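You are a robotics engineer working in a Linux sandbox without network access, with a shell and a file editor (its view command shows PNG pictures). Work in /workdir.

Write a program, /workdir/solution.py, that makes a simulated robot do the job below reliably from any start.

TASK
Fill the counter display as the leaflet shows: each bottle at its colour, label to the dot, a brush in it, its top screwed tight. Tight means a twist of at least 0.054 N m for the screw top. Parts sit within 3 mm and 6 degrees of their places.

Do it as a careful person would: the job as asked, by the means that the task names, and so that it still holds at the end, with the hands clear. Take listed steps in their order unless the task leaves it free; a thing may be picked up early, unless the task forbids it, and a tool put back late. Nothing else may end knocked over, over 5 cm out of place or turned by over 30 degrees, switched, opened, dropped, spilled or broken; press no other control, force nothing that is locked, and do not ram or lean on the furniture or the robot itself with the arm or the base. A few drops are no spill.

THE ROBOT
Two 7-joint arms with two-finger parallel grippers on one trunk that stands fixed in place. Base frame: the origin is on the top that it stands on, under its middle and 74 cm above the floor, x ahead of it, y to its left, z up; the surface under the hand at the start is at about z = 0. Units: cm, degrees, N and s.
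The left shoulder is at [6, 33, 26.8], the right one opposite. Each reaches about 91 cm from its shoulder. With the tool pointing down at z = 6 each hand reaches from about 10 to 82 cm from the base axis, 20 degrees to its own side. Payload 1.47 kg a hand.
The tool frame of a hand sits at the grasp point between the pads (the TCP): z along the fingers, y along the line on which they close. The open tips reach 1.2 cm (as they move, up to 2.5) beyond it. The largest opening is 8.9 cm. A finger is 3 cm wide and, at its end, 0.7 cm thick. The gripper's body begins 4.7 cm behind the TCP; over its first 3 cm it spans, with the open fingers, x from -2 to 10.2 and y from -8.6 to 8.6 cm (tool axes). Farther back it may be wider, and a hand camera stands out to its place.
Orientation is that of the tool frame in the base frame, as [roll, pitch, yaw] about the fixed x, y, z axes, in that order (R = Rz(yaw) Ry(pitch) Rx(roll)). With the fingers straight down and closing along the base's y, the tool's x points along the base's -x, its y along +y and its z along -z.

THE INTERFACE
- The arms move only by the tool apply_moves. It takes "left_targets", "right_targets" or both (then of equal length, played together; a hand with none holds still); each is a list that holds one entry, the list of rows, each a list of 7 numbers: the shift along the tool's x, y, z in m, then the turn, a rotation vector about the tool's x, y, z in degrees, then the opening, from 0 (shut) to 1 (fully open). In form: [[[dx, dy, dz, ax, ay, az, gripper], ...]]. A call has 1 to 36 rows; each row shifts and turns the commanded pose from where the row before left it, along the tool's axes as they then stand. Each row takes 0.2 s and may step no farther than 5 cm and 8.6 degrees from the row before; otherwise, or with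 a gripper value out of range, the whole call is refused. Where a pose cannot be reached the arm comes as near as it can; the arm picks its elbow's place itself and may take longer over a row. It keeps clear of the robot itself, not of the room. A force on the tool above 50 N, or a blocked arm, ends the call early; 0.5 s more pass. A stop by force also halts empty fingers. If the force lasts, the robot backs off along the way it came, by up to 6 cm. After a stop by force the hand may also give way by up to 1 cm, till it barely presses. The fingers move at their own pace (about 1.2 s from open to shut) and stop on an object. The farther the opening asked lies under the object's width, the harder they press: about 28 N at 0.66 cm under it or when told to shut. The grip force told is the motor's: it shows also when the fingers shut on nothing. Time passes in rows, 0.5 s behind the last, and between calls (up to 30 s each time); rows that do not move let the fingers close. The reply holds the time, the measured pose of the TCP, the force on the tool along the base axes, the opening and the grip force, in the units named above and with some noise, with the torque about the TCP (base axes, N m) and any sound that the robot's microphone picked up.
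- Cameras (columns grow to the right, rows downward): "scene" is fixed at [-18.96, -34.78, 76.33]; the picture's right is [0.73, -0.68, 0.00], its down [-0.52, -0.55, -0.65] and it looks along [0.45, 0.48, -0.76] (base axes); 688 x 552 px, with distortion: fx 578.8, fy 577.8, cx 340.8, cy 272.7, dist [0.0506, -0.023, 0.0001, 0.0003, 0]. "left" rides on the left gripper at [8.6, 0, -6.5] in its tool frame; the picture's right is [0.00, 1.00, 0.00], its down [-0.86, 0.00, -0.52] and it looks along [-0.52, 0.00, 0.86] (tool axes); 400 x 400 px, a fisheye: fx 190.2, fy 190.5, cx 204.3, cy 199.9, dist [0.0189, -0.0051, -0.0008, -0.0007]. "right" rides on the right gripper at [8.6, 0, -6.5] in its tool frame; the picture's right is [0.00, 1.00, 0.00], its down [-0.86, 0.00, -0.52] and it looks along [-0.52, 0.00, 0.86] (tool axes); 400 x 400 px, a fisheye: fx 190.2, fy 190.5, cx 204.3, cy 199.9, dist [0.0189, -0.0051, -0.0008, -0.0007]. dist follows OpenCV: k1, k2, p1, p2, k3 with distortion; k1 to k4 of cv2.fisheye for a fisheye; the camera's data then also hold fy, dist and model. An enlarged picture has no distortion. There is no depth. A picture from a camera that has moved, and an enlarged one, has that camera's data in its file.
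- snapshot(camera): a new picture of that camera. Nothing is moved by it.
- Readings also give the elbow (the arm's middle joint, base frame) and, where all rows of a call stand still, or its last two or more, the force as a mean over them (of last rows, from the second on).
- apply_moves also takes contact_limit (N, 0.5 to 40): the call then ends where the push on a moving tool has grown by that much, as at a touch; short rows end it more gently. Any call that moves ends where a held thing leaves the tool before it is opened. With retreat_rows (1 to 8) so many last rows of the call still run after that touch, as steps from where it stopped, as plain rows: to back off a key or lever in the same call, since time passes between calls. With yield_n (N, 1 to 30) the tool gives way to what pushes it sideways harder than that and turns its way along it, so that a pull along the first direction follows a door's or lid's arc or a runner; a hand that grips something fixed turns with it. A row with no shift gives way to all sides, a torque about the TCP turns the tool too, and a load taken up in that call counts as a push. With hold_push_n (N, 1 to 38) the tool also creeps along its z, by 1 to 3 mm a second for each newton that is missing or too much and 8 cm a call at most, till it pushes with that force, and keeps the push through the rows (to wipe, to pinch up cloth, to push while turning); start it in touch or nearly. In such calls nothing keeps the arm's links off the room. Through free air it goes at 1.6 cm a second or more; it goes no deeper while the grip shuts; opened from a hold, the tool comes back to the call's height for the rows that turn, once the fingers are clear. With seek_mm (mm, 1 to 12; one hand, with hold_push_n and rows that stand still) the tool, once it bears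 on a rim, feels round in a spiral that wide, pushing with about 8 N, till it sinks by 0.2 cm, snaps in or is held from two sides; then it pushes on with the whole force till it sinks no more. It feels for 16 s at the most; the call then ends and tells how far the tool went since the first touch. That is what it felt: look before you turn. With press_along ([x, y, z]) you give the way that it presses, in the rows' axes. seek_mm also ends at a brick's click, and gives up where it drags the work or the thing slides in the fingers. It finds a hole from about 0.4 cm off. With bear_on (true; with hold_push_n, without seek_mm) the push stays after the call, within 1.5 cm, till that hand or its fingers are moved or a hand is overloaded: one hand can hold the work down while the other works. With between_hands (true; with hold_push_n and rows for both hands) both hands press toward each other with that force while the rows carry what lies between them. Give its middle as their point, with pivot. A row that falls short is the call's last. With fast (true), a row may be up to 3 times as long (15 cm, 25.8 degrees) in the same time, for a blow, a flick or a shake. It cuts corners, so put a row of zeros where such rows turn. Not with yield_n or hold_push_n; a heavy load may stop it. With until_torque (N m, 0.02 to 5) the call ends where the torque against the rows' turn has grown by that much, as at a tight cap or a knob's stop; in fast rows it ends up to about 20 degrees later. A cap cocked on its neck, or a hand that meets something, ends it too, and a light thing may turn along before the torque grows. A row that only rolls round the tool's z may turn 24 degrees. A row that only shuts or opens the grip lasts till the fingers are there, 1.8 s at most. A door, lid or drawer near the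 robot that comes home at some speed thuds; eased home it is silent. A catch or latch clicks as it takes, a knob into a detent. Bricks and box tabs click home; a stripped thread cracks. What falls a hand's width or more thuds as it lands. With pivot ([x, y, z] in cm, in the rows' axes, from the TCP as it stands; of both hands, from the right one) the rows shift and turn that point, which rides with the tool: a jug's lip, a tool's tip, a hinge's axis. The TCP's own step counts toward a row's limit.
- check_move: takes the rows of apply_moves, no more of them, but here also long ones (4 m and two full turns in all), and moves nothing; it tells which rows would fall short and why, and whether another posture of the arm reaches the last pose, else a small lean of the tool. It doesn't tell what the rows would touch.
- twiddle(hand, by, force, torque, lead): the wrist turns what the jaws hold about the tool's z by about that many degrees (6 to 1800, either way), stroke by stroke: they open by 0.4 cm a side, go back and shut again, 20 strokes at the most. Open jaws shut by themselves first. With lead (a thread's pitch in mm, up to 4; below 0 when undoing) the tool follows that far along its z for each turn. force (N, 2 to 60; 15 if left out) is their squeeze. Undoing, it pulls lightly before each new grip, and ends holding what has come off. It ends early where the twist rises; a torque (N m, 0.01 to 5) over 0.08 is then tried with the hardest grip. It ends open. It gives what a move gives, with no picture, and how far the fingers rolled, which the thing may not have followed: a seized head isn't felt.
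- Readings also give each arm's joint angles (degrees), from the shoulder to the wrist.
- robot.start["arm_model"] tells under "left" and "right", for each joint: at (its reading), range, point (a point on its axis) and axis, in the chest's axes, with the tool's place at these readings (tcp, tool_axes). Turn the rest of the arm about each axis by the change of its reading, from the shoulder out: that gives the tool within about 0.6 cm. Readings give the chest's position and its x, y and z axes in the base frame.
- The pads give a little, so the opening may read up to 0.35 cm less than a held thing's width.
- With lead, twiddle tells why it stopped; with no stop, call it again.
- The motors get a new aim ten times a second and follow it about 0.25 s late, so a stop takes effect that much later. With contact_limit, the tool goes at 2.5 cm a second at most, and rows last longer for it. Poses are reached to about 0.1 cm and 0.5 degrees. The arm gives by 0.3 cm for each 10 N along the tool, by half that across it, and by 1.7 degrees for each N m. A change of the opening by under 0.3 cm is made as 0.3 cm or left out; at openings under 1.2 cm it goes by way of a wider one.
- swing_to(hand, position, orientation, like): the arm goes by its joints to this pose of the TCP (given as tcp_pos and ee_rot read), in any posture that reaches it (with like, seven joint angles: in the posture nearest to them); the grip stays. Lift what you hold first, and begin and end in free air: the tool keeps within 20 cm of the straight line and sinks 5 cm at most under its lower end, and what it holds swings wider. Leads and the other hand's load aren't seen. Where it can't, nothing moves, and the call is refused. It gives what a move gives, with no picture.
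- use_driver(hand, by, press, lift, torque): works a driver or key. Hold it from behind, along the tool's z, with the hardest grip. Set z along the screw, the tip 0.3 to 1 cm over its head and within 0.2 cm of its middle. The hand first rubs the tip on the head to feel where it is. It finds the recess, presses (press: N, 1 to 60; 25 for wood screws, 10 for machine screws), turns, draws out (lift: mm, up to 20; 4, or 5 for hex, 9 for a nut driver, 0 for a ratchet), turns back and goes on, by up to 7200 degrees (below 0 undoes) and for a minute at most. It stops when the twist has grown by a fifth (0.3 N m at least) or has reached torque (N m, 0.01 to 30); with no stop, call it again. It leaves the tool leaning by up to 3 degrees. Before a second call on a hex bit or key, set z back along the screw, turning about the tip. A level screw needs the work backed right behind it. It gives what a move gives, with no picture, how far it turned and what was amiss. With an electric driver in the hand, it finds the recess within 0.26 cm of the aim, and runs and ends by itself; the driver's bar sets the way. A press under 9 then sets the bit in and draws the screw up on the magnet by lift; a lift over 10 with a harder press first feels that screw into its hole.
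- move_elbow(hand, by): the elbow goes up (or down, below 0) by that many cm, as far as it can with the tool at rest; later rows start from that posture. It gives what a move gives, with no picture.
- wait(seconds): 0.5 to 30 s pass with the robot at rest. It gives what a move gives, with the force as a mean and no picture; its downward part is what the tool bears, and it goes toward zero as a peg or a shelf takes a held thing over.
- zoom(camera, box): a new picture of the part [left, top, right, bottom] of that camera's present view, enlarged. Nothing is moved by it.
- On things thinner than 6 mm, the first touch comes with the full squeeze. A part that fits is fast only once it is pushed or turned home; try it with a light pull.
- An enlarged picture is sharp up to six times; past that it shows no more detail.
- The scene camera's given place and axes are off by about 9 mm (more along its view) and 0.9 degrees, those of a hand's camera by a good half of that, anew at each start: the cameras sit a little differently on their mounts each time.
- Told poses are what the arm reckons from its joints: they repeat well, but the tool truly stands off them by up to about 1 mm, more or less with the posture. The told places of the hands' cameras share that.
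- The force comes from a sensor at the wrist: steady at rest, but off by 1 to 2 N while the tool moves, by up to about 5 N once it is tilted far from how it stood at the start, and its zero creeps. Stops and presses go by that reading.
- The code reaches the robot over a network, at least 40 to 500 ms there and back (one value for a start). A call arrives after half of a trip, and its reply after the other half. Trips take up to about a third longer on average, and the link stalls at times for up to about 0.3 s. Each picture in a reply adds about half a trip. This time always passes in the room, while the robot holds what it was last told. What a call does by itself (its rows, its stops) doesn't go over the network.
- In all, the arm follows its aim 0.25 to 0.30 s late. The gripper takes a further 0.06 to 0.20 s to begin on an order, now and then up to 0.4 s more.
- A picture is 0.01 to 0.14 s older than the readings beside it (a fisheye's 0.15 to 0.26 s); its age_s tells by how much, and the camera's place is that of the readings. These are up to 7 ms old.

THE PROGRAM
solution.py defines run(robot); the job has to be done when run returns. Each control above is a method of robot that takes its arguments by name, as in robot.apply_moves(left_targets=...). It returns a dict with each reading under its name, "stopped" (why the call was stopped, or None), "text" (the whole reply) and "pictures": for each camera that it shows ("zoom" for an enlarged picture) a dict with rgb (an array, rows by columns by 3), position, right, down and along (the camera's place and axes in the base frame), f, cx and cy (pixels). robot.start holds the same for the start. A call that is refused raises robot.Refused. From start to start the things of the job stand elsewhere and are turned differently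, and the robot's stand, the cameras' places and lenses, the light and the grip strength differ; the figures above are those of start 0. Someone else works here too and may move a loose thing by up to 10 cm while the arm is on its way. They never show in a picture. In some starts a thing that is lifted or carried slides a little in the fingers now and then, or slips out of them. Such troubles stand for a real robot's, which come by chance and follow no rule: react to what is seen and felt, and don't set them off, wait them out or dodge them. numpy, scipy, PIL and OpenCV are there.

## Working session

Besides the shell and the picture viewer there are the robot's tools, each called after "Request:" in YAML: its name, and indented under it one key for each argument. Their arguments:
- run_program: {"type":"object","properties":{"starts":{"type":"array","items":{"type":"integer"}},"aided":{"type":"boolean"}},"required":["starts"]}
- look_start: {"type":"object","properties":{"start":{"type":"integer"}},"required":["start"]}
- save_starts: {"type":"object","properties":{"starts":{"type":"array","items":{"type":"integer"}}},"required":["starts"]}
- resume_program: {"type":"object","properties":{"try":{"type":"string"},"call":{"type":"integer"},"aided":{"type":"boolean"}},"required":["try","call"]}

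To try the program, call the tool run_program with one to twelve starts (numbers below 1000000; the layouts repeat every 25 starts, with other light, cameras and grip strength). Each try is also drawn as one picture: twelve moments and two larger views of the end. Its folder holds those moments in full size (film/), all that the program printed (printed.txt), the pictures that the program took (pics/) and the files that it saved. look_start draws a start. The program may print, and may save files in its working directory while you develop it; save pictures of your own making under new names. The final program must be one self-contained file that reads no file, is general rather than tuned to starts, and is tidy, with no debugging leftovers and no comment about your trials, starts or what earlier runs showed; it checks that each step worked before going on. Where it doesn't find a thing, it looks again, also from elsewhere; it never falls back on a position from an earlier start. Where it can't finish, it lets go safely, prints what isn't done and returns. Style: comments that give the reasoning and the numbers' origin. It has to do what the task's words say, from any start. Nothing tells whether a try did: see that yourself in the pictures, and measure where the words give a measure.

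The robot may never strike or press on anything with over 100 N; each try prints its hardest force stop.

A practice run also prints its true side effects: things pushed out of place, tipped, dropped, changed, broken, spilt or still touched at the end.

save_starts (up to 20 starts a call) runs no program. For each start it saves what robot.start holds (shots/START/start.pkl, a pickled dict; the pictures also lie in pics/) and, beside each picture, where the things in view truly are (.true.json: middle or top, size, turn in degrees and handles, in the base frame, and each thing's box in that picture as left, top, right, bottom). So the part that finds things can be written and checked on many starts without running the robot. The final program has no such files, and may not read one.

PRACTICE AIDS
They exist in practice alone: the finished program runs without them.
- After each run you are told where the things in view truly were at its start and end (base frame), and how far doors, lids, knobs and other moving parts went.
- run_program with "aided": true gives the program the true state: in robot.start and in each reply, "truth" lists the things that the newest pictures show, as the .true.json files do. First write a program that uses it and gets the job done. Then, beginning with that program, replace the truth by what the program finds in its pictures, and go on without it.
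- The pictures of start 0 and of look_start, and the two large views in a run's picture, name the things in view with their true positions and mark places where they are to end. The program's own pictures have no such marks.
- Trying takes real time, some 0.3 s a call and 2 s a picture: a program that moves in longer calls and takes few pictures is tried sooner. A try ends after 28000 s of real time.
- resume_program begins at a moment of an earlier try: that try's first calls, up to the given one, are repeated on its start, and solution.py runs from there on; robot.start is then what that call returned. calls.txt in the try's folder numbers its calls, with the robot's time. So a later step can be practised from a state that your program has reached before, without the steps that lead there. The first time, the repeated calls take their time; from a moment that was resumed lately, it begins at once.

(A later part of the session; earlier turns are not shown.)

```bash
cd /workdir; cat src/30_arm.py src/40_hand.py
```

```text
# ======================================================================================
# The arms' shape and reach
# ======================================================================================

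# The joints' axes and the links' lengths of arm_model with all joints at zero. The left
# arm is the mirror image of the right one.
JOINT_AXES = "zyzyzyz"
UPPER_ARM = vec(5.25, 0, 29.3)
FOREARM = vec(-7.75, 0, 34.25)
WRIST_TO_TCP = vec(-7.6, 0, 24.68)
TOOL_AT_ZERO = np.diag([-1.0, -1.0, 1.0])
FULL_OPENING = 8.88

# Balls (x, y, z, radius) that cover the links, read off side views of the arm. Links 1
# to 3 count from the shoulder, link 4 from the elbow, links 5 and 6 from the wrist.
LINK_BALLS = {
    1: [(0, -1.5, -11, 4.7), (0, -5, -5, 4.0), (0, -5, 0, 4.7), (0, 1, 0, 4.7)],
    2: [(0, 8.5, 0, 4.7), (0, 8.5, 7, 4.3), (0, 4, 12, 4.7), (0, 0, 16, 4.6)],
    3: [(1, 1.5, 22, 4.5), (5.25, 5, 29.3, 4.3), (5.25, -1, 29.3, 4.3)],
    4: [(0, -7.5, 0, 4.4), (-4.5, -6, 5.5, 4.3), (-7.75, -1, 11, 4.4)],
    5: [(0, 0, -16, 4.0), (0, -2.5, -11, 3.8), (0, -6, -5.5, 3.2), (0, -5.5, 0, 3.8)],
    6: [(0, 0, 0, 3.9), (-7.6, 0, -0.8, 3.9), (-4, 0, 2.5, 3.9), (-7.6, 0, 5, 3.9)],
}
BALL_LINK = np.array([link for link, balls in LINK_BALLS.items() for _ in balls])
BALLS = np.array([ball for balls in LINK_BALLS.values() for ball in balls], float)

# The gripper's body, its camera and the box on its back, in the tool frame.
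BODY_BALLS = np.array(
    [(0, y, -6.6, 2.5) for y in (-3, 0, 3)] + [(0, y, -10, 3.2) for y in (-2.2, 2.2)]
    + [(0, y, -14.5, 3.9) for y in (-1, 1)]
    + [(9.3, 0, -8.1, 2.3), (5.5, 0, -11.3, 1.2), (-4.5, 0, -10, 2.3)], float)
FINGER_BALLS = 28   # so many of hand_balls() belong to the fingers


def tip_reach(opening):
    """How far the tips stand beyond the TCP: they swing on links of 5.5 cm."""
    return np.sqrt(5.5 ** 2 - (opening / 2 - 0.85) ** 2) - 3.0


def hand_balls(opening):
    """Balls that cover the hand: pads (3.1 by 0.7 cm), the bars behind them, the links."""
    tip, y = tip_reach(opening), opening / 2
    finger = [(x, y + 0.35, tip - back, 0.36)
              for x in (-1.2, 0, 1.2) for back in (0.36, 1.7, 3.2)]
    finger += [(0, y + 0.7, tip - 1.6, 0.8), (0, y + 0.7, tip - 3.0, 0.8),
               (0, y + 1.2, tip - 4.6, 1.5), (0, y + 3.0, tip - 5.9, 1.0),
               (0, 5.0 + 0.62 * y, -3.6 - 0.7 * y, 1.0)]
    finger = np.array(finger, float)
    return np.vstack([finger, finger * (1, -1, 1, 1), BODY_BALLS])


class Kinematics:
    """Forward and inverse kinematics of one arm, on arrays of postures in degrees."""

    def __init__(self, start, side):
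        model = start["arm_model"][side]
        self.shoulder = vec(*start["chest position"]) + model["point"][0]
        self.range = np.array(model["range"], float)
        self.mirror = np.diag([1.0, -1.0 if side == "left" else 1.0, 1.0])

    def chain(self, q):
        """Each link's origin and axes, and the TCP, for a right arm at the origin."""
        R, origin, links = np.eye(3), np.zeros((len(q), 3)), []
        for joint, axis in enumerate(JOINT_AXES):
            if joint in (3, 4, 6):
                origin = origin + R @ {3: UPPER_ARM, 4: FOREARM, 6: WRIST_TO_TCP}[joint]
            R = R @ rot(axis, q[:, joint])
            links.append((origin, R))
        return links

    def forward(self, q):
        """The TCP's places, the tool's axes and the middles of the links' balls."""
        links = self.chain(q)
        middles = [origin[:, None] + BALLS[BALL_LINK == link, :3] @ R.swapaxes(1, 2)
                   for link, (origin, R) in enumerate(links, start=1)]
        tcp, R = links[-1]
        return (tcp @ self.mirror + self.shoulder,
                self.mirror @ R @ TOOL_AT_ZERO @ self.mirror,
                np.concatenate(middles, axis=1) @ self.mirror + self.shoulder)

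    def pose(self, q):
        p, R, _ = self.forward(q[None])
        return Pose(p[0], R[0])

    def follow(self, q, pose, rounds=3):
        """Where postures go for a pose nearby: the robot takes the least joint motion.

        Those that don't get there come back as NaN.
        """
        p = (pose.p - self.shoulder) @ self.mirror
        R7 = self.mirror @ pose.R @ self.mirror @ TOOL_AT_ZERO
        for _ in range(rounds):
            links = self.chain(q)
            tcp, R = links[-1]
            axes = np.stack([R[:, :, "xyz".index(axis)]
                             for axis, (_, R) in zip(JOINT_AXES, links)], axis=1)
            arms = tcp[:, None] - np.stack([origin for origin, _ in links], axis=1)
            J = np.concatenate([np.cross(axes, arms), 30 * axes], axis=2)   # 30 cm a radian
            error = np.hstack([p - tcp, 15 * np.cross(R, R7, axis=1).sum(axis=2)])
            weights = np.linalg.solve(J.swapaxes(1, 2) @ J + 0.1 * np.eye(6), error[..., None])
            q = q + np.degrees(J @ weights)[..., 0]
        return np.where(norm(error)[:, None] < 0.3, q, np.nan)

    def inverse(self, pose):
        """Postures for a pose, always in the same order; NaN where one doesn't exist.

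        The spare joint is spent on the side of the tool to which the wrist stands off.
        That fixes the wrist and so the elbow's angle; the forearm has to be square to
        the sixth axis, which leaves two swivels, each with two shoulder postures.
        """
        p = self.mirror @ (pose.p - self.shoulder)
        R7 = self.mirror @ pose.R @ self.mirror @ TOOL_AT_ZERO
        q7 = wrap(np.arange(0.0, 360.0, 6.0) - heading(-p @ R7))
        R6 = R7 @ rot("z", -q7)
        wrist = p - R6 @ WRIST_TO_TCP
        a, b = norm(UPPER_ARM), norm(FOREARM)
        with np.errstate(invalid="ignore"):
            q4 = np.degrees(np.arccos(UPPER_ARM @ FOREARM / (a * b))
                            + np.arccos((norm(wrist) ** 2 - a * a - b * b) / (2 * a * b)))
            bend = rot("y", q4)
            line0 = unit(UPPER_ARM + bend @ FOREARM)
            across0 = np.cross([0.0, 1.0, 0.0], line0)
            line, axis6 = unit(wrist), R6[:, :, 1]
            lean = np.sum(line * axis6, axis=1)
            square = axis6 - lean[:, None] * line
            share = (-lean * np.sum(bend[:, :, 2] * line0, axis=1)
                     / (np.sum(bend[:, :, 2] * across0, axis=1) * norm(square)))[:, None]
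            rest = np.sqrt(1 - share ** 2) * np.cross(unit(square), line)
        frame0 = np.stack([line0, across0, np.cross(line0, across0)], axis=1)
        postures = []
        for across in (share * unit(square) + rest, share * unit(square) - rest):
            R3 = np.stack([line, across, np.cross(line, across)], axis=2) @ frame0
            R56 = (R3 @ bend).swapaxes(1, 2) @ R6
            q5 = np.degrees(np.arctan2(-R56[:, 0, 1], R56[:, 1, 1]))
            q6 = wrap(np.degrees(np.arctan2(-R56[:, 2, 0], R56[:, 2, 2])) - 40) + 40
            for s in (1, -1):
                q1 = np.degrees(np.arctan2(s * R3[:, 1, 2], s * R3[:, 0, 2]))
                q2 = s * np.degrees(np.arccos(np.clip(R3[:, 2, 2], -1, 1)))
                q3 = np.degrees(np.arctan2(s * R3[:, 2, 1], -s * R3[:, 2, 0]))
                postures.append(np.stack([q1, q2, q3, q4, q5, q6, q7], axis=1))
        return np.concatenate(postures)

    def slack(self, q):
        """Degrees left to the nearest joint limit; negative for a posture that is NaN."""
        left = np.minimum(q - self.range[:, 0], self.range[:, 1] - q)
        return np.nan_to_num(left, nan=-1.0).min(axis=-1)


# ======================================================================================
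# Moving a hand and looking with it
# ======================================================================================

class Link:
    """The robot's controls, with its newest readings."""

    def __init__(self, robot):
        self.robot, self.readings = robot, robot.start

    def call(self, control, **arguments):
        try:
            reply = getattr(self.robot, control)(**arguments)
        except self.robot.Refused as refusal:
            raise Refusal(str(refusal)) from refusal
        if "left_tcp_pos" in reply:
            self.readings = reply
        return reply


class Hand:
    def __init__(self, link, side):
        self.link, self.side = link, side
        self.arm = Kinematics(link.readings, side)
        self.mount = Mount()
        self.lens = link.readings["pictures"][side]
        self.aim = self.pose    # the commanded pose, from which rows count
        self.asked = min(self.opening, FULL_OPENING)
        self.load = None        # the thing that it holds
        self.hold = None        # that thing's pose in the tool frame

    def reading(self, name):
        return np.array(self.link.readings[f"{self.side}_{name}"], float)

    @property
    def pose(self):
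        turned = Rotation.from_euler("xyz", self.reading("ee_rot"), degrees=True)
        return Pose(self.reading("tcp_pos"), turned.as_matrix())

    @property
    def posture(self):
        return self.reading("joint angles")

    @property
    def opening(self):
        return float(self.reading("gripper_width"))

    def rows(self, path):
        return [[*(a.local(b.p) / 100).tolist(), *rotvec(a.R.T @ b.R).tolist(),
                 self.asked / FULL_OPENING] for a, b in zip(path, path[1:])]

    def move(self, *poses, step=4.0, angle=8.0, rest=1, **limits):
        """Go straight through the poses and rest some rows. Tells if a limit stopped it."""
        path = along_path([self.aim, *poses], step, angle) + [poses[-1]] * rest
        for first in range(0, len(path) - 1, 36):
            part = path[first:first + 37]
            targets = {f"{self.side}_targets": [self.rows(part)]}
            stopped = self.link.call("apply_moves", **targets, **limits)["stopped"]
            self.aim = part[-1]
            if stopped:
                # After a stop the commanded pose lies on the path, as far as the tool got.
                here = self.pose
                self.aim = min(along_path(part, 0.02, 0.25),
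                               key=lambda p: norm(vec(*p.gap(here)) * (1, 0.1)))
            distance, turned = self.aim.gap(self.pose)
            # The commanded pose isn't told and drifts from the sum of the rows, while the
            # measured one sticks some 0.03 cm off it: halfway between them is the best guess.
            astray = distance > 0.6 or turned > 3.0
            self.aim = self.aim.toward(self.pose, 1.0 if astray else 0.5)
            if stopped:
                return stopped
            if astray:
                raise Trouble(f"the {self.side} hand fell short by {distance:.1f} cm")
        return None

    def reaches(self, *poses):
        """Ask the robot whether it would get through these poses."""
        rows = self.rows(along_path([self.aim, *poses], 10.0, 60.0))
        reply = self.link.call("check_move", **{f"{self.side}_targets": [rows]})
        return "fall short" not in reply["text"]

    def grip(self, opening):
        self.asked = float(np.clip(opening, 0.0, FULL_OPENING))
        targets = {f"{self.side}_targets": [self.rows([self.aim, self.aim])]}
        self.link.call("apply_moves", **targets)

    def swing(self, posture, pose=None):
        """Go by the joints to a posture; its pose may be given more exactly."""
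        pose = pose or self.arm.pose(posture)
        angles = Rotation.from_matrix(pose.R).as_euler("xyz", degrees=True)
        reply = self.link.call("swing_to", hand=self.side, position=pose.p.tolist(),
                               orientation=angles.tolist(), like=posture.tolist())
        distance, turned = pose.gap(self.pose)
        if reply["stopped"] or distance > 1.0 or turned > 4.0:
            self.aim = self.pose
            raise Trouble(f"the {self.side} arm's swing ended early: {reply['stopped']}")
        self.aim = pose

    def snapshot(self):
        data = self.link.call("snapshot", camera=self.side)["pictures"][self.side]
        return Picture(data, self.pose, self.mount)

    def zoom(self, point, radius):
        """An enlarged picture of a ball about a point, or None if that is out of view."""
        direction = Pose(self.pose.at(self.mount.place), self.pose.R @ CAMERA_AXES).local(point)
        whole = Picture(self.lens, self.pose, self.mount)
        middle, size = whole.pixels(direction), min(whole.rgb.shape[:2])
        if not whole.inside(middle, 20):
            return None
        # Enlarging more than six times shows no more detail.
        half = np.clip(whole.focal[0] * np.arctan(radius / norm(direction)), size / 12, size / 3)
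        middle = np.clip(middle, half, size - half)
        box = [int(round(v)) for v in (*(middle - half), *(middle + half))]
        data = self.link.call("zoom", camera=self.side, box=box)["pictures"]["zoom"]
        return Picture(data, self.pose, self.mount)
```

```bash
cd /workdir; cat src/50_room.py
```

```text
# ======================================================================================
# The room, and ways through it
# ======================================================================================

# The robot's own fixed parts: the post with its plate, pole and head, and for each arm
# a flange, a column and the plugs behind it.
POLE = Pose((0, 0, 11), rot("y", -16.7))
FIXTURES = [(Pose((0, 0, 2)), (10, 10, 4), 5), (Pose((0, 0, 6)), (8, 8, 5), 4),
            (Pose((-2, 0, 9.3)), (18, 5.6, 3.6), 0), (POLE @ Pose((0, 0, 35)), (3.4, 3.4, 72), 1.7),
            (Pose((-20, 0, 81)), (16, 16, 12), 0)]
for _y in (-33, 33):
    FIXTURES += [(Pose((6, _y, 0.5)), (12.7, 12.7, 1.0), 6.35),
                 (Pose((6, _y, 8)), (9.4, 9.4, 16), 4.7), (Pose((-1, _y, 3)), (7, 5, 4), 1)]

# The air to leave round each part. The links get most: the robot picks its elbow's place.
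FINGER_AIR, BODY_AIR, LINK_AIR, ROBOT_AIR, WALL_AIR = 0.1, 0.5, 2.0, 0.6, 1.5
TRAVEL_AIR = 1.5    # added on the way from one place to another
SWING_AIR = 3.2     # swing_to refuses ways that pass nearer to the robot than about this
HIGHEST_THING = 12.0
# Away from its work a hand stays over the height of a bottle, as one may have been moved.
TRAVEL_FLOOR = 5.2
# The leaflet's stand and the risers stand along the far side of the table.
FURNITURE_FROM, FURNITURE_HEIGHT = 40.0, 28.0


class Furniture:
    """All the space on the far side through which no picture has seen the table or a thing."""

    def __init__(self, pictures, things):
        self.corner = vec(FURNITURE_FROM - 12, -110, 0.5)
        cells = grid(np.arange(62), np.arange(221), np.arange(FURNITURE_HEIGHT + 12)) + self.corner
        filled = (cells[..., 0] >= FURNITURE_FROM) & (cells[..., 2] < FURNITURE_HEIGHT)
        for picture in pictures:
            camera = picture.camera
            depth = cv2.erode(picture.bare, np.ones((2, 2))) * 1000
            for pose, size, _ in (box for thing in things for box in thing.boxes()):
                corners = pose.at(box_corners(vec(*size) + 1.4))
                if pose.p[0] > FURNITURE_FROM - 15 and camera.local(corners)[:, 2].min() > 3:
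                    cover = np.zeros_like(depth)
                    cv2.fillConvexPoly(cover, cv2.convexHull(np.int32(picture.project(corners))),
                                       norm(pose.p - camera.p) + max(size) / 2 + 1)
                    depth = np.maximum(depth, cover)
            depth = cv2.erode(depth, np.ones((2, 2)))
            seen = cells[filled]
            filled[filled] = picture.sample(depth, seen) < norm(seen - camera.p)
        # Small clouds in the air are only where the hands stood in the way of each view.
        parts, _ = ndimage.label(ndimage.binary_opening(filled, np.ones((2, 2, 1))))
        filled = (parts > 0) & (np.bincount(parts.ravel())[parts] > 1000)
        self.field = ndimage.distance_transform_edt(~filled) - 0.8

    def distance(self, points):
        cells = np.moveaxis(points - self.corner, -1, 0)
        return ndimage.map_coordinates(self.field, cells, order=1, mode="nearest")


class Room:
    """What is known to be in the hands' way."""

    def __init__(self, hands):
        self.hands, self.things = hands, []
        # Nothing is assumed about the room beyond the part of the top that was seen.
        self.sides = [-52.0, 52.0]
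        self.furniture = None   # a Furniture, once it has been mapped

    def all(self, kind):
        return [thing for thing in self.things if thing.kind == kind]

    def shift(self, thing, pose):
        """Note a thing's new pose; what sits in it goes along."""
        for rider in self.things:
            if rider.base is thing:
                rider.pose = pose @ thing.pose.inverse() @ rider.pose
        thing.pose = pose

    def other(self, hand):
        return next(other for other in self.hands if other is not hand)

    def parking(self, hand, work):
        """A posture out of the other hand's way: the arm stands up over its base.

        The shoulder is broad, so it turns its narrow side to work that is close by.
        """
        to_work = hand.arm.mirror @ (work - hand.arm.shoulder)
        posture = vec(0, -25, 0, 55, 0, 35, 0)
        parked = np.abs(hand.posture - posture)[1:].max() < 20
        posture[0] = hand.posture[0] if parked else np.clip(hand.posture[0], -90, 90)
        if norm(to_work[:2]) < 28:
            narrow = np.clip(heading(to_work), -170, 170)
            if not parked or abs(narrow - posture[0]) > 12:
                posture[0] = narrow
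        return hand.posture if parked and posture[0] == hand.posture[0] else posture

    def distance(self, points, solids, floor):
        """From points to a floor, the walls, the furniture and the given solids."""
        x, y, z = np.moveaxis(points, -1, 0)
        d = np.minimum(z - floor, np.minimum(y - self.sides[0], self.sides[1] - y) - WALL_AIR)
        if self.furniture is None:
            d = np.minimum(d, np.minimum(z - HIGHEST_THING, np.maximum(FURNITURE_FROM - x, z - FURNITURE_HEIGHT)))
        else:
            d = np.minimum(d, self.furniture.distance(points))
        low = z < HIGHEST_THING + 10
        if solids is not None and low.any():
            d[low] = np.minimum(d[low], solids.distance(points[low]))
        return d


class Obstacles:
    """The room as one arm meets it, with the other arm in a given posture."""

    fixtures = Solids(FIXTURES)

    def __init__(self, room, hand, other_posture, skip=()):
        self.room, self.hand, self.arm = room, hand, hand.arm
        self.floor, self.robot_air = 0.0, ROBOT_AIR
        boxes = [box for thing in room.things if thing not in skip and thing is not hand.load
                 for box in thing.boxes()]
        self.solids = Solids(boxes) if boxes else None
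        other = room.other(hand)
        tcp, R, links = other.arm.forward(other_posture[None])
        balls = hand_balls(FULL_OPENING)[FINGER_BALLS // 2 - 5:]
        self.other = (np.vstack([links[0], Pose(tcp[0], R[0]).at(balls[:, :3])]),
                      np.concatenate([BALLS[:, 3], balls[:, 3] + 2.0]))

    def for_swings(self, more_air=0.0):
        wider = copy.copy(self)
        wider.floor, wider.robot_air = TRAVEL_FLOOR, SWING_AIR + more_air
        return wider

    @staticmethod
    def between(points, radii, others, other_radii):
        square = (np.sum(points ** 2, axis=-1)[..., None] - 2 * points @ others.swapaxes(-1, -2)
                  + np.sum(others ** 2, axis=-1)[..., None, :])
        return (np.sqrt(np.abs(square)) - radii[:, None] - other_radii).min(axis=(-1, -2))

    def around(self, points, radii, air):
        """The least spare air of each set of balls, toward all but this arm's own links."""
        room = (self.room.distance(points, self.solids, self.floor) - radii - air).min(axis=-1)
        robot = np.minimum((self.fixtures.distance(points) - radii).min(axis=-1) + 0.4,
                           self.between(points, radii, *self.other))
        return np.minimum(room, 2 * (robot - self.robot_air))

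    def hand_spare(self, tcp, R, balls):
        points = tcp[:, None] + balls[:, :3] @ R.swapaxes(1, 2)
        air = np.full(len(balls), BODY_AIR)
        air[:FINGER_BALLS] = FINGER_AIR
        return self.around(points, balls[:, 3], air), points

    def arm_spare(self, q, balls):
        """The spare air in each posture; below zero, something is too close."""
        tcp, R, links = self.arm.forward(q)
        spare, points = self.hand_spare(tcp, R, balls)
        moving = BALL_LINK >= 3
        spare = np.minimum(spare, self.around(links[:, moving], BALLS[moving, 3], LINK_AIR))
        ends = [(points, balls[:, 3], 4), (links[:, BALL_LINK == 6], BALLS[BALL_LINK == 6, 3], 3),
                (links[:, BALL_LINK == 5], BALLS[BALL_LINK == 5, 3], 1)]
        for middles, radii, last_link in ends:
            inner = BALL_LINK <= last_link
            own = self.between(middles, radii, links[:, inner], BALLS[inner, 3])
            spare = np.minimum(spare, 2 * (own - self.robot_air))
        return spare

    def sees(self, posture, camera, target):
        """Whether the line of sight passes everything, this arm included."""
        line = np.linspace(target + UP * 0.5, camera, 40)[:-8]
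        width = np.full(len(line), 0.4)
        links = self.arm.forward(posture[None])[2][0]
        blocks = [self.fixtures.distance(line).min() - 0.4, self.between(line, width, *self.other),
                  self.between(line, width, links, BALLS[:, 3])]
        if self.solids is not None:
            blocks.append(self.solids.distance(line).min() - 0.4)
        return min(blocks) > 0

    def way_out(self, posture, balls, more_air=0.0):
        """The nearest posture, in a straight line from this one, that has room for a swing."""
        wider = self.for_swings(more_air)
        if wider.arm_spare(posture[None], balls)[0] >= 0:
            return posture
        start = self.arm.pose(posture)
        least = min(0.0, self.arm_spare(posture[None], balls)[0] - 0.05)
        ways = vec(UP, *[unit(level(yaw) + UP * rise)
                         for rise in (1, 0) for yaw in range(0, 360, 30)])
        q = np.tile(posture, (len(ways), 1))
        for distance in range(2, 21, 2):
            reached = self.arm.follow(q, Pose(start.p + distance * ways, start.R))
            fine = (self.arm.slack(reached) > 1) & (np.abs(reached - q).max(axis=1) < 20)
            q, ways = reached[fine], ways[fine]
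            fine = self.arm_spare(q, balls) >= least if len(q) else []
            q, ways = q[fine], ways[fine]
            if not len(q):
                return None
            spare = wider.arm_spare(q, balls)
            if spare.max() >= 0:
                return q[spare.argmax()]
        return None

    def postures(self, poses, balls, count=1):
        """The best postures that lead straight through the poses, as (cost, first, last)."""
        path = along_path(poses, 3.0, 20.0)
        spare, _ = self.hand_spare(np.array([pose.p for pose in path]),
                                   np.array([pose.R for pose in path]), balls)
        if spare.min() < 0:
            return []
        first = self.arm.inverse(poses[0])
        first = first[self.arm.slack(first) > 3]
        # An upright elbow (third and fifth joint near zero) keeps the arm over the things
        # and clear of the post; a straight wrist or arm makes the joints race.
        cost = (np.abs(first[:, [2, 4]]).sum(axis=1) / 120 + np.abs(first[:, 0]) / 400
                + np.abs(first - self.hand.posture).max(axis=1) / 500
                + np.maximum(25 - np.abs(first[:, 5]), 0) / 10
                + np.maximum(50 - first[:, 3], 0) / 10)
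        alive, q = np.arange(len(first)), first
        least = np.full(len(first), 1.5)
        for pose in path:
            if not len(alive):
                return []
            reached = self.arm.follow(q, pose)
            fine = (self.arm.slack(reached) > 2) & (np.abs(reached - q).max(axis=1) < 30)
            alive, q = alive[fine], reached[fine]
            if len(alive):
                least[alive] = np.minimum(least[alive], self.arm_spare(q, balls))
                cost[alive] += np.maximum(10 - self.arm.slack(q), 0) / (10 * len(path))
                alive, q = alive[least[alive] >= 0], q[least[alive] >= 0]
        if not len(alive):
            return []
        cramped = self.for_swings().arm_spare(first[alive], balls) < 0
        cost = cost[alive] + (1.5 - least[alive]) * 0.8 + 0.7 * cramped
        best = ((cost[i], first[alive[i]], q[i]) for i in np.argsort(cost)[:count + 1])
        return list(itertools.islice((ends for ends in best if all(
            self.way_out(end, balls) is not None for end in ends[1:len(poses) + 1])), count))

    def free_roll(self, posture, balls, way):
        """How many degrees the tool can roll about its z, one way (1) or the other (-1)."""
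        start, q = self.arm.pose(posture), [posture]
        for angle in range(15, 346, 15):
            reached = self.arm.follow(q[-1][None], start @ upright((0, 0, 0), way * angle))[0]
            if self.arm.slack(reached) < 1.5 or np.abs(reached - q[-1]).max() > 25:
                break
            q.append(reached)
        spare = self.arm_spare(np.array(q), balls)
        return 15 * (np.argmin(np.append(spare >= min(0, spare[0] - 0.05), False)) - 1)

    def route(self, goal, balls, keep_up, seed):
        """Postures that lead from the present one to the goal by straight joint moves.

        keep_up is a direction in the tool frame that has to stay about upright.
        """
        start = self.hand.posture
        ends = np.array([start, goal])
        end_places, end_axes, _ = self.arm.forward(ends)
        end_spares = self.arm_spare(ends, balls) - 0.1
        lean = 0.0 if keep_up is None else min(0.9, (end_axes @ keep_up)[:, 2].min() - 0.05)

        def is_free(a, b):
            q = np.linspace(a, b, int(np.abs(b - a)[:6].max() / 2 + abs(b - a)[6] / 6) + 3)
            tcp, R, _ = self.arm.forward(q)
            if keep_up is not None and (R @ keep_up)[:, 2].min() < lean:
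                return False
            # Near either end the way can't be roomier than that end itself.
            need = (end_spares + 0.1 * norm(tcp[:, None] - end_places)).min(axis=1)
            need = np.minimum(need, TRAVEL_AIR if seed < 2 else 0.3)
            return all((self.arm_spare(q[part], balls) >= need[part]).all()
                       for part in (np.s_[::5], np.s_[:]))

        def lifted(q, by):
            pose = self.arm.pose(q).shifted(by)
            if keep_up is not None and lean > 0.5:
                now = pose.R @ keep_up
                pose.R = turn(np.degrees(np.cross(now, UP))) @ pose.R
            return self.arm.follow(q[None], pose, 8)[0]

        if is_free(start, goal):
            return [goal]
        # Two trees grow from the ends, first just upward and then ever more at random.
        random = np.random.default_rng(seed)
        trees = [[[start]], [[goal]]]
        for attempt in range(400):
            side = attempt % 2
            if attempt < 8:
                via = lifted(ends[side], UP * (5, 10, 16, 24)[attempt // 2])
            else:
                spread = min(attempt / 2, 50)
                via = start + random.uniform(-0.1, 1.1) * (goal - start)
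                via = lifted(via + random.normal(0, spread, 7), UP * random.uniform(0, 15))
            if self.arm.slack(via) < 3 or self.arm_spare(via[None], balls)[0] < 0:
                continue
            links = [next((branch for branch in sorted(tree, key=lambda b: (
                len(b) * 40 + norm(b[-1] - via)))[:3] if is_free(branch[-1], via)), None)
                for tree in trees]
            if all(links):
                way = links[0] + [via] + links[1][::-1]
                for i in range(len(way) - 2, 0, -1):
                    if is_free(way[i - 1], way[i + 1]):
                        del way[i]
                return way[1:]
            for tree, branch in zip(trees, links):
                if branch:
                    tree.append(branch + [via])
        return None


def ranked(options, solve, most=600):
    """Solutions in the order of their whole cost, solving no more options than needed.

    options are (cost, option); solve(option) gives None or (further cost, solution).
    """
    solved = []
    for index, (cost, option) in enumerate(sorted(options, key=lambda pair: pair[0])[:most]):
        while solved and solved[0][0] < cost + 0.5:
            yield heapq.heappop(solved)[2]
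        answer = solve(option)
        if answer is not None:
            heapq.heappush(solved, (cost + answer[0], index, answer[1]))
    yield from (solution for _, _, solution in sorted(solved))


class Mover:
    """Takes a hand to a posture, after the other arm has got out of the way."""

    def __init__(self, room):
        self.room, self.working = room, None

    def obstacles(self, hand, work=None, skip=()):
        """With the other arm as it stands, or as it will be parked for work at this place."""
        other = self.room.other(hand)
        posture = other.posture if work is None else self.room.parking(other, work)
        return Obstacles(self.room, hand, posture, skip)

    @staticmethod
    def balls(hand):
        balls = hand_balls(hand.asked if hand.load is None else hand.opening)
        if hand.load is None:
            return balls
        load = vec(*LOAD_BALLS[hand.load.kind])
        return np.vstack([balls, np.c_[hand.hold.at(load[:, :3]), load[:, 3]]])

    def travel(self, hand, goal, pose=None):
        """Swing to a posture; out of a cramped place and into one, go in a straight line."""
        obstacles, balls = self.obstacles(hand), self.balls(hand)
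        pose = pose or hand.arm.pose(goal)
        is_open_bottle = hand.load is not None and hand.load.kind == "bottle"
        for attempt in range(4):
            more_air = (0.0, 1.5, 0.0, 3.0)[attempt]
            out, entry = (obstacles.way_out(q, balls, more_air) for q in (hand.posture, goal))
            if out is not None and np.any(out != hand.posture):
                by = hand.arm.pose(out).p - hand.arm.pose(hand.posture).p
                hand.move(hand.aim.shifted(by), rest=0)
            way = obstacles.for_swings(more_air).route(
                goal if entry is None else entry, balls,
                hand.hold.R[:, 2] if is_open_bottle else None, attempt)
            try:
                for posture in self.short_swings(hand, way or []):
                    hand.swing(posture, pose if np.all(posture == goal) else None)
            except Refusal:
                continue
            if way is not None:
                if np.any(way[-1] != goal):
                    hand.move(pose, rest=0)
                return
        raise Trouble(f"there is no free way for the {hand.side} arm")

    @staticmethod
    def short_swings(hand, way):
        """The way in swings so short that the robot takes them instead of finding its own."""
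        for a, b in zip([hand.posture] + way, way):
            for count in itertools.count(1):
                q = np.linspace(a, b, 4 * count + 1)
                tcp = hand.arm.forward(q)[0]
                bulge = tcp[2::4] - (tcp[:-1:4] + tcp[4::4]) / 2
                if norm(bulge).max() < 8 and bulge[:, 2].min() > -2:
                    break
            yield from (*q[4:-1:4], b)

    def park(self, hand, work):
        posture = self.room.parking(hand, work)
        if np.abs(posture - hand.posture).max() < 1:
            return
        q = np.linspace(np.append(hand.posture[0], posture[1:]), posture, 12)
        if self.obstacles(hand).for_swings().arm_spare(q, self.balls(hand)).min() < 0:
            self.stand_back(self.room.other(hand))
        self.travel(hand, posture)

    def stand_back(self, hand):
        """Take a hand to its own side, so that the other shoulder has room to turn."""
        obstacles = self.obstacles(hand)
        for yaw in (0, 45, -45, 90, -90, 180):
            pose = Pose((32, 0.6 * hand.arm.shoulder[1], 26), rot("z", yaw) @ hand.aim.R)
            for _, posture, _ in obstacles.postures([pose], self.balls(hand)):
                return self.travel(hand, posture, pose)
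        return None

    def go(self, hand, posture, pose, work):
        self.park(self.room.other(hand), work)
        self.working = hand
        self.travel(hand, posture, pose)

    def cost_of(self, hand):
        """Changing hands takes time."""
        return 0.0 if hand is self.working else 0.8
```

```bash
cd /workdir; cat src/60_display.py src/65_map.py src/66_close.py src/70_eyes.py
```

```text
# ======================================================================================
# Finding the display, and learning from its dots how the cameras sit
# ======================================================================================

def search_display(picture, near, reach, yaws):
    """The display's rough pose: a dark slab with a row of bright dots along one side."""
    points = patch(near, reach + 20, 0.3, DISPLAY_TOP)
    bright = np.minimum(np.exp(picture.logs.max(axis=2) - picture.table[1]), 1.0)
    pixels = picture.project(points)
    bright = np.where(picture.inside(pixels), picture.read(bright, pixels), 0.5)
    bare = picture.read(picture.bare, pixels)
    kernel = patch((0, 0), 20, 0.3, 0)

    def scores(yaw):
        local = kernel @ rot("z", yaw)
        slab = within(local, (0, 3.3), (15.7, 4.7))
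        round_it = within(local, (0, 3.3), (18, 7)) & ~within(local, (0, 3.3), (16.5, 5.5))
        to_dot = np.hypot(local[..., 0] % 5 - 2.5, local[..., 1])
        between = slab & (np.abs(local[..., 1]) < 1.4) & (to_dot > 1.3)
        dots = slab & (to_dot < DOT_RADIUS) & (np.abs(local[..., 0]) < 15)
        return (correlate(bright, contrast(dots, between))
                + 0.5 * correlate(bare, contrast(round_it, slab)))

    score, pose = best_place(points, scores, yaws, near, reach)
    return pose if score > 0.5 else None


def measure_dots(picture, display, reach):
    """The middles of the dots that are wholly in view, by their white rings."""
    radius = norm(patch((0, 0), 1.25, 0.05, 0))
    weights = contrast((radius > 0.7) & (radius < DOT_RADIUS), (radius > 1.0) & (radius < 1.25))
    found = {}
    for k, guess in enumerate(display.at(DOTS)):
        if not picture.inside(picture.project(guess), 5):
            continue
        points = patch(guess, reach + 1.3, 0.05, DISPLAY_TOP)
        score = correlate(picture.sample(picture.white, points), weights)
        _, rough = best_place(points, lambda _: score, [0], guess, reach)
        dot, fitting, growth = fit_outline([(picture, picture.white)],
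                                           circle(DOT_RADIUS, DISPLAY_TOP, 48), rough, 2,
                                           (0.25, 0.12, 0.06))
        if fitting > 0.85 and abs(growth) < 0.1:
            found[k] = dot.raised(DISPLAY_TOP).p
    return found


def display_from_dots(dots, display):
    """The pose that puts the dots where they were seen; few dots change the yaw little."""
    model, seen = DOTS[list(dots)], np.array(list(dots.values()))
    along = (model - model.mean(axis=0))[:, 0] @ (seen - seen.mean(axis=0))
    yaw = heading(along + 30 * display.R[:, 0])
    return upright((seen - model @ rot("z", yaw).T).mean(axis=0) * (1, 1, 0), yaw)


def calibrate(mount, sightings, display):
    """Set the camera's mount so that the dots stand still from view to view.

    sightings are a picture, a dot's number and the pixel at which that dot is seen. Gives
    the display's pose and the miss that is left, in cm.
    """
    def misses(x):
        mount.place, mount.twist = CAMERA_PLACE + x[:3], x[3:6]
        dots = upright((x[6], x[7], 0), x[8]).at(DOTS)
        out = [(picture.project(dots[k]) - pixel) / picture.focal
               * picture.camera.local(dots[k])[2] for picture, k, pixel in sightings]
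        return np.concatenate(out + [0.01 * x[:6]])    # the told mount is a weak hint

    fit = least_squares(misses, [0] * 6 + [*display.p[:2], display.yaw], loss="soft_l1",
                        f_scale=0.05, x_scale=1.0, diff_step=None)
    left = np.sqrt(np.mean(misses(fit.x)[:-6] ** 2))
    return upright((fit.x[6], fit.x[7], 0), fit.x[8]), float(left)


# ======================================================================================
# A map of the table from many whole pictures
# ======================================================================================

class TableMap:
    """Where something stands: a place that looks bare from a few sides is empty."""

    PITCH = 0.33

    def __init__(self, pictures, xs=(-12, 56), ys=(-95, 95)):
        self.points = grid(np.arange(*xs, self.PITCH), np.arange(*ys, self.PITCH), [0])[:, :, 0]
        # Lying tops show at the lower level, and white bottles best at the upper one.
        self.sharp, self.low = self.level(pictures, 1.0)
        _, self.high = self.level(pictures, 2.4)

    def level(self, pictures, z):
        """The least that any view shows, and the mean of the three tenths that show least."""
        views = np.full((len(pictures) + 1,) + self.points.shape[:2], np.nan, np.float32)
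        for view, picture in zip(views, pictures):
            v = picture.camera.local(self.points + UP * z)
            seen = (v[..., 2] > 0.52 * norm(v)) & (norm(v) < 62)
            view[seen] = picture.read(picture.apart, picture.pixels(v[seen]))
        count = np.maximum(np.isfinite(views).sum(axis=0) * 3 // 10, 1)
        sums = np.cumsum(np.sort(np.nan_to_num(views, nan=1.0), axis=0), axis=0)
        return sums[0], np.take_along_axis(sums, count[None] - 1, axis=0)[0] / count

    def explained(self, things, margin):
        """The cells that belong to the robot or to one of these things."""
        solids = Solids(FIXTURES + [box for thing in things for box in thing.boxes()])
        return np.array([np.minimum(solids.distance(row + UP), solids.distance(row + 3 * UP))
                         for row in self.points]) < margin

    def find_block(self, kind, things, near=None, reach=None):
        """The pose of the rack or of the card's rest, by its footprint; or None."""
        half = vec(*SHAPES[kind][0][1][:2]) / 2
        # Less one, so that the space beyond the map counts as filled.
        unexplained = np.minimum(1.5 * self.sharp, 1) * ~self.explained(things, 0.6) - 1
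        kernel = patch((0, 0), half[0] + 3.5, self.PITCH, 0)

        def scores(yaw):
            local = kernel @ rot("z", yaw)
            rim = within(local, 0, half + 1.7) & ~within(local, 0, half + 0.3)
            return correlate(unexplained, contrast(within(local, 0, half), rim))

        score, pose = best_place(self.points, scores, range(-180, 0, 2), near, reach)
        dbg("block", kind, score, pose.p, pose.yaw)  # DBG
        return pose if score > 0.62 else None

    def spots(self, things):
        """Scores and places of small things that aren't among these, the likeliest first."""
        there = np.maximum(self.low, self.high) * ~self.explained(things, 0.7)
        radius = norm(patch((0, 0), 3.4, self.PITCH, 0))
        score = correlate(there - 1, contrast(radius < 0.95, (radius > 2.4) & (radius < 3.4)))
        # The table's edges and the furniture are no small things.
        disc = np.uint8(radius < 3.4)
        broad = cv2.morphologyEx(np.uint8(there > 0.5), cv2.MORPH_OPEN, disc, borderValue=1)
        score *= 1 - 0.7 * cv2.dilate(broad, np.ones((9, 9)))
        peaks = (score == ndimage.maximum_filter(score, 9)) & (score > 0.12)
        return sorted(zip(score[peaks], self.points[peaks]), key=lambda spot: -spot[0])


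# ======================================================================================
# Small things in enlarged pictures: what they are, where, and which way round
# ======================================================================================

def cylinder(radius, bottom, top):
    return np.vstack([circle(radius, bottom), circle(radius, top)])


# The convex part of each thing that stands out (of a bottle, the polish in its glass),
# and the faint parts that tell its ends apart.
CORES = {"bottle": box_corners((2.44, 2.44, 3.06)) + (0, 0, 1.83),
         "top": cylinder(TOP_WIDTH / 2, 0, TOP_LENGTH),
         "brush": cylinder(HEAD_WIDTH / 2, BRUSH_LENGTH - 1, BRUSH_LENGTH),
         "card": box_corners((CARD_LENGTH, CARD_THICKNESS, 9.8)) + (0, 0, 6.1)}
STEMS = {"bottle": cylinder(0.65, 3.7, BOTTLE_HEIGHT), "brush": cylinder(0.17, 0, 4.2)}

# How a thing can rest with its core over the origin, and the yaws that look different.
LYING = {"bottle": Pose((-1.83, 0, BOTTLE_WIDTH / 2), rot("y", 90)),
         "top": Pose((-TOP_LENGTH / 2, 0, TOP_WIDTH / 2), rot("y", 90)),
         "brush": Pose((-4.7, 0, 0.15), rot("y", 84))}
STANCES = [("bottle", Pose(), range(0, 90, 10)), ("top", Pose(), [0]),
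           ("bottle", LYING["bottle"], range(0, 360, 10)), ("top", LYING["top"], range(0, 180, 10)),
           ("brush", LYING["brush"], range(0, 360, 6))]


def plain_part(thing):
    """The core's points that can be relied on: a bottle's glass sides mirror the table."""
    points = CORES[thing.kind]
    if thing.kind == "bottle":
        return points[np.argsort(thing.pose.at(points)[:, 2])[4:]]
    return points


def match_shape(views, thing, turns, reach):
    """The score and pose, near a thing's own, at which its silhouettes fit the views best."""
    pitch, half = 0.1, 60
    middle = thing.pose.at(plain_part(thing).mean(axis=0))
    points = patch(middle, reach + 6, pitch, middle[2])
    shown = [np.where(picture.inside(picture.project(points)), picture.sample(image, points), 0.3)
             for picture, image in views]
    stem = [STEMS[thing.kind]] if thing.kind in STEMS and thing.base is None else []
    stance = thing.pose.shifted(-middle * (1, 1, 0))

    def shadow(parts, pose, eye):
        mask = np.zeros((2 * half + 1,) * 2, np.uint8)
        for part in parts:
            rays = pose.at(part) - eye
            on_plane = eye + rays * (middle[2] - eye[2]) / rays[:, 2:]
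            cells = (on_plane - middle)[:, 1::-1] / pitch + half
            cv2.fillConvexPoly(mask, cv2.convexHull(np.int32(cells * 8)), 1, shift=3)
        return mask

    def scores(yaw):
        pose, total = upright(middle * (1, 1, 0), yaw) @ stance, 0.0
        for (picture, _), image in zip(views, shown):
            plain = shadow([plain_part(thing)] + stem, pose, picture.camera.p)
            whole = shadow([CORES[thing.kind]] + stem, pose, picture.camera.p)
            rim = cv2.dilate(whole, np.ones((3, 3)), iterations=4) - whole
            total = total + correlate(image, contrast(plain, rim.astype(float))) / len(views)
        return total

    score, place = best_place(points, scores, turns, middle, reach)
    return score, place @ stance


def locate(pictures, thing, turns=(-10, 0, 10), reach=1.0):
    """A small thing's pose near its supposed one, and how well that fits, from 0 to 1."""
    views = [(picture, picture.tinted) for picture in pictures]
    if thing.base is not None:      # a brush's head, against the wood of the rack
        wood = thing.pose.at(circle(1.6, RACK_TOP - thing.pose.p[2]))
        views = [(p, p.unlike(np.median(p.sample(p.tint, wood), axis=0))) for p in pictures]
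    is_round = thing.kind != "bottle" and abs(thing.pose.R[2, 2]) > 0.9
    score, pose = match_shape(views, thing, [0] if is_round else turns, reach)
    pose, fitting, growth = fit_outline(views, plain_part(thing), pose, 2 if is_round else 3,
                                        far_only=thing.kind == "bottle")
    return (score + fitting * (abs(growth) < 0.12)) / 2, pose


def locate_card(picture, card):
    pale = np.minimum(picture.tinted, np.exp(picture.logs.min(axis=2) - picture.table[1]))
    pose, fitting, _ = fit_outline([(picture, pale)], CORES["card"], card.pose,
                                   reaches=(1.0, 0.6, 0.3, 0.2, 0.12))
    return fitting, pose


def recognise(pictures, near, reach):
    """How well the likeliest small thing about here fits, and that thing."""
    found = []
    for kind, stance, yaws in STANCES:
        score, pose = locate(pictures, Thing(kind, stance.shifted(near * (1, 1, 0))), yaws, reach)
        found.append((score, Thing(kind, pose)))
    dbg("recognise", near, np.array([score for score, _ in found]))  # DBG
    return max(found, key=lambda pair: pair[0])


def inked(picture, face):
    """How much fine dark print a face bears: 1 or more on a label, under 0.4 on glass."""
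    steps = np.linspace(-0.78, 0.78, 48)
    bright = picture.sample(picture.logs, face.at(grid(steps, steps, [0])[:, :, 0])).mean(axis=2)
    lines = cv2.morphologyEx(cv2.blur(bright, (1, 5)), cv2.MORPH_BLACKHAT, np.ones((1, 17)))
    return float(lines.mean()) / 0.06


def hollow(picture, face):
    """How much darker a bore is than its rim: 1 or more at a top's open end."""
    bore, rim = (picture.sample(picture.logs, face.at(circle(radius, 0))).mean(axis=1)
                 for radius in (0.45, 0.78))
    return float(np.median(rim - bore)) / 0.12


# The turns that leave a thing's shape as it is, the face (z outward) that tells them apart,
# and the measure of what marks that face.
MARKS = {"bottle": ([upright((0, 0, 0), 90 * k) for k in range(4)],
                    Pose((0, -BOTTLE_WIDTH / 2, 2.15), rot("x", 90)), inked),
         "top": ([Pose(), Pose((0, 0, TOP_LENGTH), rot("y", 180))],
                 Pose((0, 0, 0), rot("x", 180)), hollow)}


def faces(thing):
    turns, face, _ = MARKS[thing.kind]
    return [thing.pose @ turned @ face for turned in turns]


def read_marks(picture, thing):
    """Note what a picture shows of a thing's faces. Tells if that turned the thing's frame."""
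    if thing.kind not in MARKS:
        return False
    turns, _, measure = MARKS[thing.kind]
    for k, face in enumerate(faces(thing)):
        if unit(picture.camera.p - face.p) @ face.R[:, 2] > 0.33:
            thing.marks[k] = np.fmax(thing.marks[k], measure(picture, face))
    best = int(np.nan_to_num(thing.marks, nan=0.5).argmax())
    thing.pose, thing.marks = thing.pose @ turns[best], np.roll(thing.marks, -best)
    return best != 0


def colour_at(picture, points):
    """A colour as its way from grey, at most 1 long and free of the picture's own cast."""
    tint = np.median(picture.sample(picture.tint, points), axis=0) - picture.table[0] + TABLE_TINT
    away = (tint - GREY_TINT) * (1.15, 1.0)
    return away / (norm(away) + 0.3)


def polish_colour(picture, bottle):
    upper = bottle.pose.at(plain_part(bottle))
    return colour_at(picture, upper.mean(axis=0) + circle(0.98, 0))


# ======================================================================================
# Looking: where to hold a camera, and what its pictures add to the room
# ======================================================================================

SIGHT_LINES = [UP] + [level(yaw) * np.cos(np.radians(rise)) + UP * np.sin(np.radians(rise))
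                      for rise in (72, 55, 40) for yaw in range(0, 360, 20)]
GOOD_FIT = 0.69     # things fit by 0.75 or more, a riser's leg by 0.65 at most


def from_above(line):
    return np.degrees(np.arccos(min(line[2], 1.0))) / 12


class Eyes:
    def __init__(self, room, mover):
        self.room, self.mover = room, mover
        self.survey = []    # whole pictures of the table as it stands now
        self.dot_colours = [[] for _ in DOTS]

    def take_up(self, options, target, skip=(), sight=True):
        """Bring a hand to the best of (cost, (hand, pose)) that sees the target."""
        obstacles = {hand: self.mover.obstacles(hand, target) for hand in self.room.hands}
        screens = {hand: self.mover.obstacles(hand, target, skip) for hand in self.room.hands}

        def solve(option):
            hand, pose = option
            if pose.p[2] - 2.5 < TRAVEL_FLOOR + 1:
                return None
            for cost, posture, _ in obstacles[hand].postures([pose], self.mover.balls(hand), 2):
                if not sight or screens[hand].sees(posture, pose.at(hand.mount.place), target):
                    return cost, (hand, posture, pose)
            return None

        options = [(cost + self.mover.cost_of(option[0]), option) for cost, option in options]
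        for hand, posture, pose in itertools.islice(ranked(options, solve, 1500), 3):
            try:
                self.mover.go(hand, posture, pose, target)
                hand.move(pose, rest=0)
                return hand
            except Trouble as trouble:
                dbg("view failed", trouble)  # DBG
                continue
        return None

    def look_from(self, cameras, target, skip=(), hands=None, sight=True):
        """Hold a camera at the best of (cost, place), with the target clear of the fingers."""
        options = []
        costs, places = vec(*[cost for cost, _ in cameras]), vec(*[p for _, p in cameras])
        for hand in hands or self.room.hands:
            if norm((target - hand.arm.shoulder)[:2]) > 85:
                continue
            for yaw, tilt in itertools.product(range(0, 360, 30), (10, -15, 35)):
                R = tool_down(yaw, tilt)
                right, down, along = ((target - places) @ R @ CAMERA_AXES).T
                sideways, upward = np.degrees(np.arctan2([right, -down], along))
                # The fingertips come into view 7 degrees under the picture's middle, and
                # the fisheye grows blurred toward its edge.
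                cost = costs + (abs(tilt - 10) + np.hypot(sideways, upward)) / 80
                options += [(cost[i], (hand, Pose(places[i] - R @ hand.mount.place, R)))
                            for i in np.flatnonzero((np.abs(sideways) < 30) & (upward > 4)
                                                    & (upward < 38))]
        return self.take_up(options, target, skip, sight)

    def close_up(self, target, radius, cost_of_line, skip=()):
        """An enlarged picture, along the best line of sight that a camera can take up."""
        cameras = [(cost_of_line(line) + more, target + (15 + radius + 8 * more) * line)
                   for line in SIGHT_LINES for more in (0, 1) if cost_of_line(line) < 5]
        hand = cameras and self.look_from(cameras, target, skip)
        return hand.zoom(target, radius) if hand else None

    def overview(self, x, y, height=38.0, hands=None):
        """Add a whole picture from about this place, looking down."""
        cameras = [(norm(vec(*shift)) / 6, vec(x, y, height) + shift)
                   for shift in itertools.product((0, 6), (-6, 0, 6), (0, 6))]
        hand = self.look_from(cameras, vec(x, y, 0), hands=hands, sight=False)
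        return hand and self.add(hand.snapshot())

    def add(self, picture):
        self.survey.append(picture)
        # The walls can't stand nearer than the table reaches.
        points = grid(np.arange(5, 45, 2), np.arange(-120, 121), [0])[:, :, 0]
        seen = points[0, picture.sample(picture.bare, points).mean(axis=0) > 0.25, 1]
        self.room.sides = [min([self.room.sides[0], *seen + 1]),
                           max([self.room.sides[1], *seen - 1])]
        return picture

    def find_display(self):
        for x, y in ((30, 0), (30, 25), (30, -25), (15, 15), (15, -15), (40, 0)):
            picture = self.overview(x, y)
            pose = picture and search_display(picture, vec(22, y, 0), 32, range(0, 360, 4))
            if pose is not None:
                return pose
        raise Trouble("the display is not to be seen")

    def learn_camera(self, hand, display):
        """Fit a camera's mount to the dots.

        Turning the hand shows where the camera sits beside the tool's axis, two heights
        show how far back, and going along the row shows how it is turned.
        """
        sightings = []
        for along, height, turned in ((-4, 15, -135), (4, 15, -45), (-4, 15, 45), (4, 15, 135),
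                                      (-17, 28, 120), (17, 28, 60), (0, 28, -60)):
            middle = display.at((along, 1.5, 0))
            outward = heading(display.p - hand.arm.shoulder)
            options = [(distance / 2 + abs(more) / 10,
                        (hand, Pose(middle + distance * level(outward + way) + UP * height,
                                    tool_down(outward + turned + more))))
                       for distance in (0, 4, 8, 12) for way in (0, -60, 60, 180)
                       for more in (0, -20, 20) if distance or not way]
            if self.take_up(options, display.at((0, 0, DISPLAY_TOP)), sight=False) is None:
                continue
            whole = self.add(hand.snapshot())
            rough = search_display(whole, display.p, 11, display.yaw + np.arange(-24, 25, 4))
            picture = hand.zoom(display.at((0, 0, DISPLAY_TOP)), 15)
            if rough is None or picture is None:
                continue
            if norm(rough.p - display.p) > 4:
                raise Trouble("the display has moved")
            for k, dot in measure_dots(picture, rough, 1.5).items():
                sightings.append((picture, k, picture.project(dot)))
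                self.dot_colours[k].append(colour_at(picture, dot + circle(0.4, 0)))
        if len({picture for picture, _, _ in sightings}) < 4:
            raise Trouble(f"the {hand.side} camera saw too few dots")
        display, miss = calibrate(hand.mount, sightings, display)
        dbg("mount", hand.side, hand.mount.place, hand.mount.twist, display.p, display.yaw, len(sightings), round(miss, 3))  # DBG
        if miss > 0.06:
            raise Trouble(f"the {hand.side} camera's views of the dots don't agree")
        return display

    def examine(self, spot):
        """The small thing at a spot of the map, or None."""
        pictures = [self.close_up(spot + UP * 1.7, 5, from_above)]
        if pictures[0] is None:
            return None
        score, thing = recognise(pictures, spot, 2.0)
        first = unit(pictures[0].camera.p - spot)
        if score > 0.45 and (score < 0.75 or first[2] < 0.85):
            second = self.close_up(spot + UP * 1.7, 5,
                                   lambda line: from_above(line) / 2 + 4 * (line @ first > 0.9))
            pictures += [second] if second else []
            score, thing = recognise(pictures, spot, 2.0)
        if score < GOOD_FIT:
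            return None
        if thing.kind == "bottle":
            thing.colour = polish_colour(pictures[0], thing)
        for picture in pictures:
            read_marks(picture, thing)
        return thing

    def confirm(self, picture, thing):
        """Measure a thing again; if it isn't there, forget it so that it is searched for."""
        score, pose = (0.0, None) if picture is None else (
            locate_card(picture, thing) if thing.kind == "card" else locate([picture], thing))
        dbg("confirm", thing.kind, score, pose and pose.p - thing.pose.p)  # DBG
        if score < 0.55:
            raise Missing(thing, thing.middle)
        return pose

    def orient(self, thing):
        """Look at a thing from the sides until its label or its open end is known."""
        for _ in range(3):
            if thing.is_oriented:
                return
            normals = vec(*[face.R[:, 2] for face in faces(thing)])[np.isnan(thing.marks)]

            def cost_of_line(line):
                facing = normals @ line
                return 5.5 - 3.5 * np.sum(np.minimum(facing[facing > 0.42], 0.6))

            picture = self.close_up(thing.middle, 4.5, cost_of_line, [thing])
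            if picture is None:
                return
            pose = self.confirm(picture, thing)
            if pose.gap(thing.pose)[0] > 0.3:
                thing.pose = pose
            read_marks(picture, thing)
            dbg("marks", thing.kind, thing.marks)  # DBG

    def measure_display(self, hand, near):
        """Set the display's pose from the dots that a hand sees about a place in it."""
        display = self.room.all("display")[0]
        picture = hand.zoom(display.pose.at((near[0], 0.5, DISPLAY_TOP)), 9)
        dots = measure_dots(picture, display.pose, 0.8) if picture else {}
        if len(dots) < 2:
            picture = hand.zoom(display.pose.at((0.6 * near[0], 0, DISPLAY_TOP)), 15)
            dots.update(measure_dots(picture, display.pose, 0.8) if picture else {})
        # A display that was moved by a whole pitch shows other colours at the same places.
        wrong = [k for k, dot in dots.items() if picture.inside(picture.project(dot), 10) and norm(
            colour_at(picture, dot + circle(0.4, 0)) - np.median(self.dot_colours[k], axis=0)) > 0.4]
        if not dots or wrong:
            raise Missing(display, display.middle)
        pose = display_from_dots(dots, display.pose)
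        dbg("dots", list(dots), pose.local(display.pose.at(near)) - near, wrap(pose.yaw - display.pose.yaw))  # DBG
        self.room.shift(display, pose)
```

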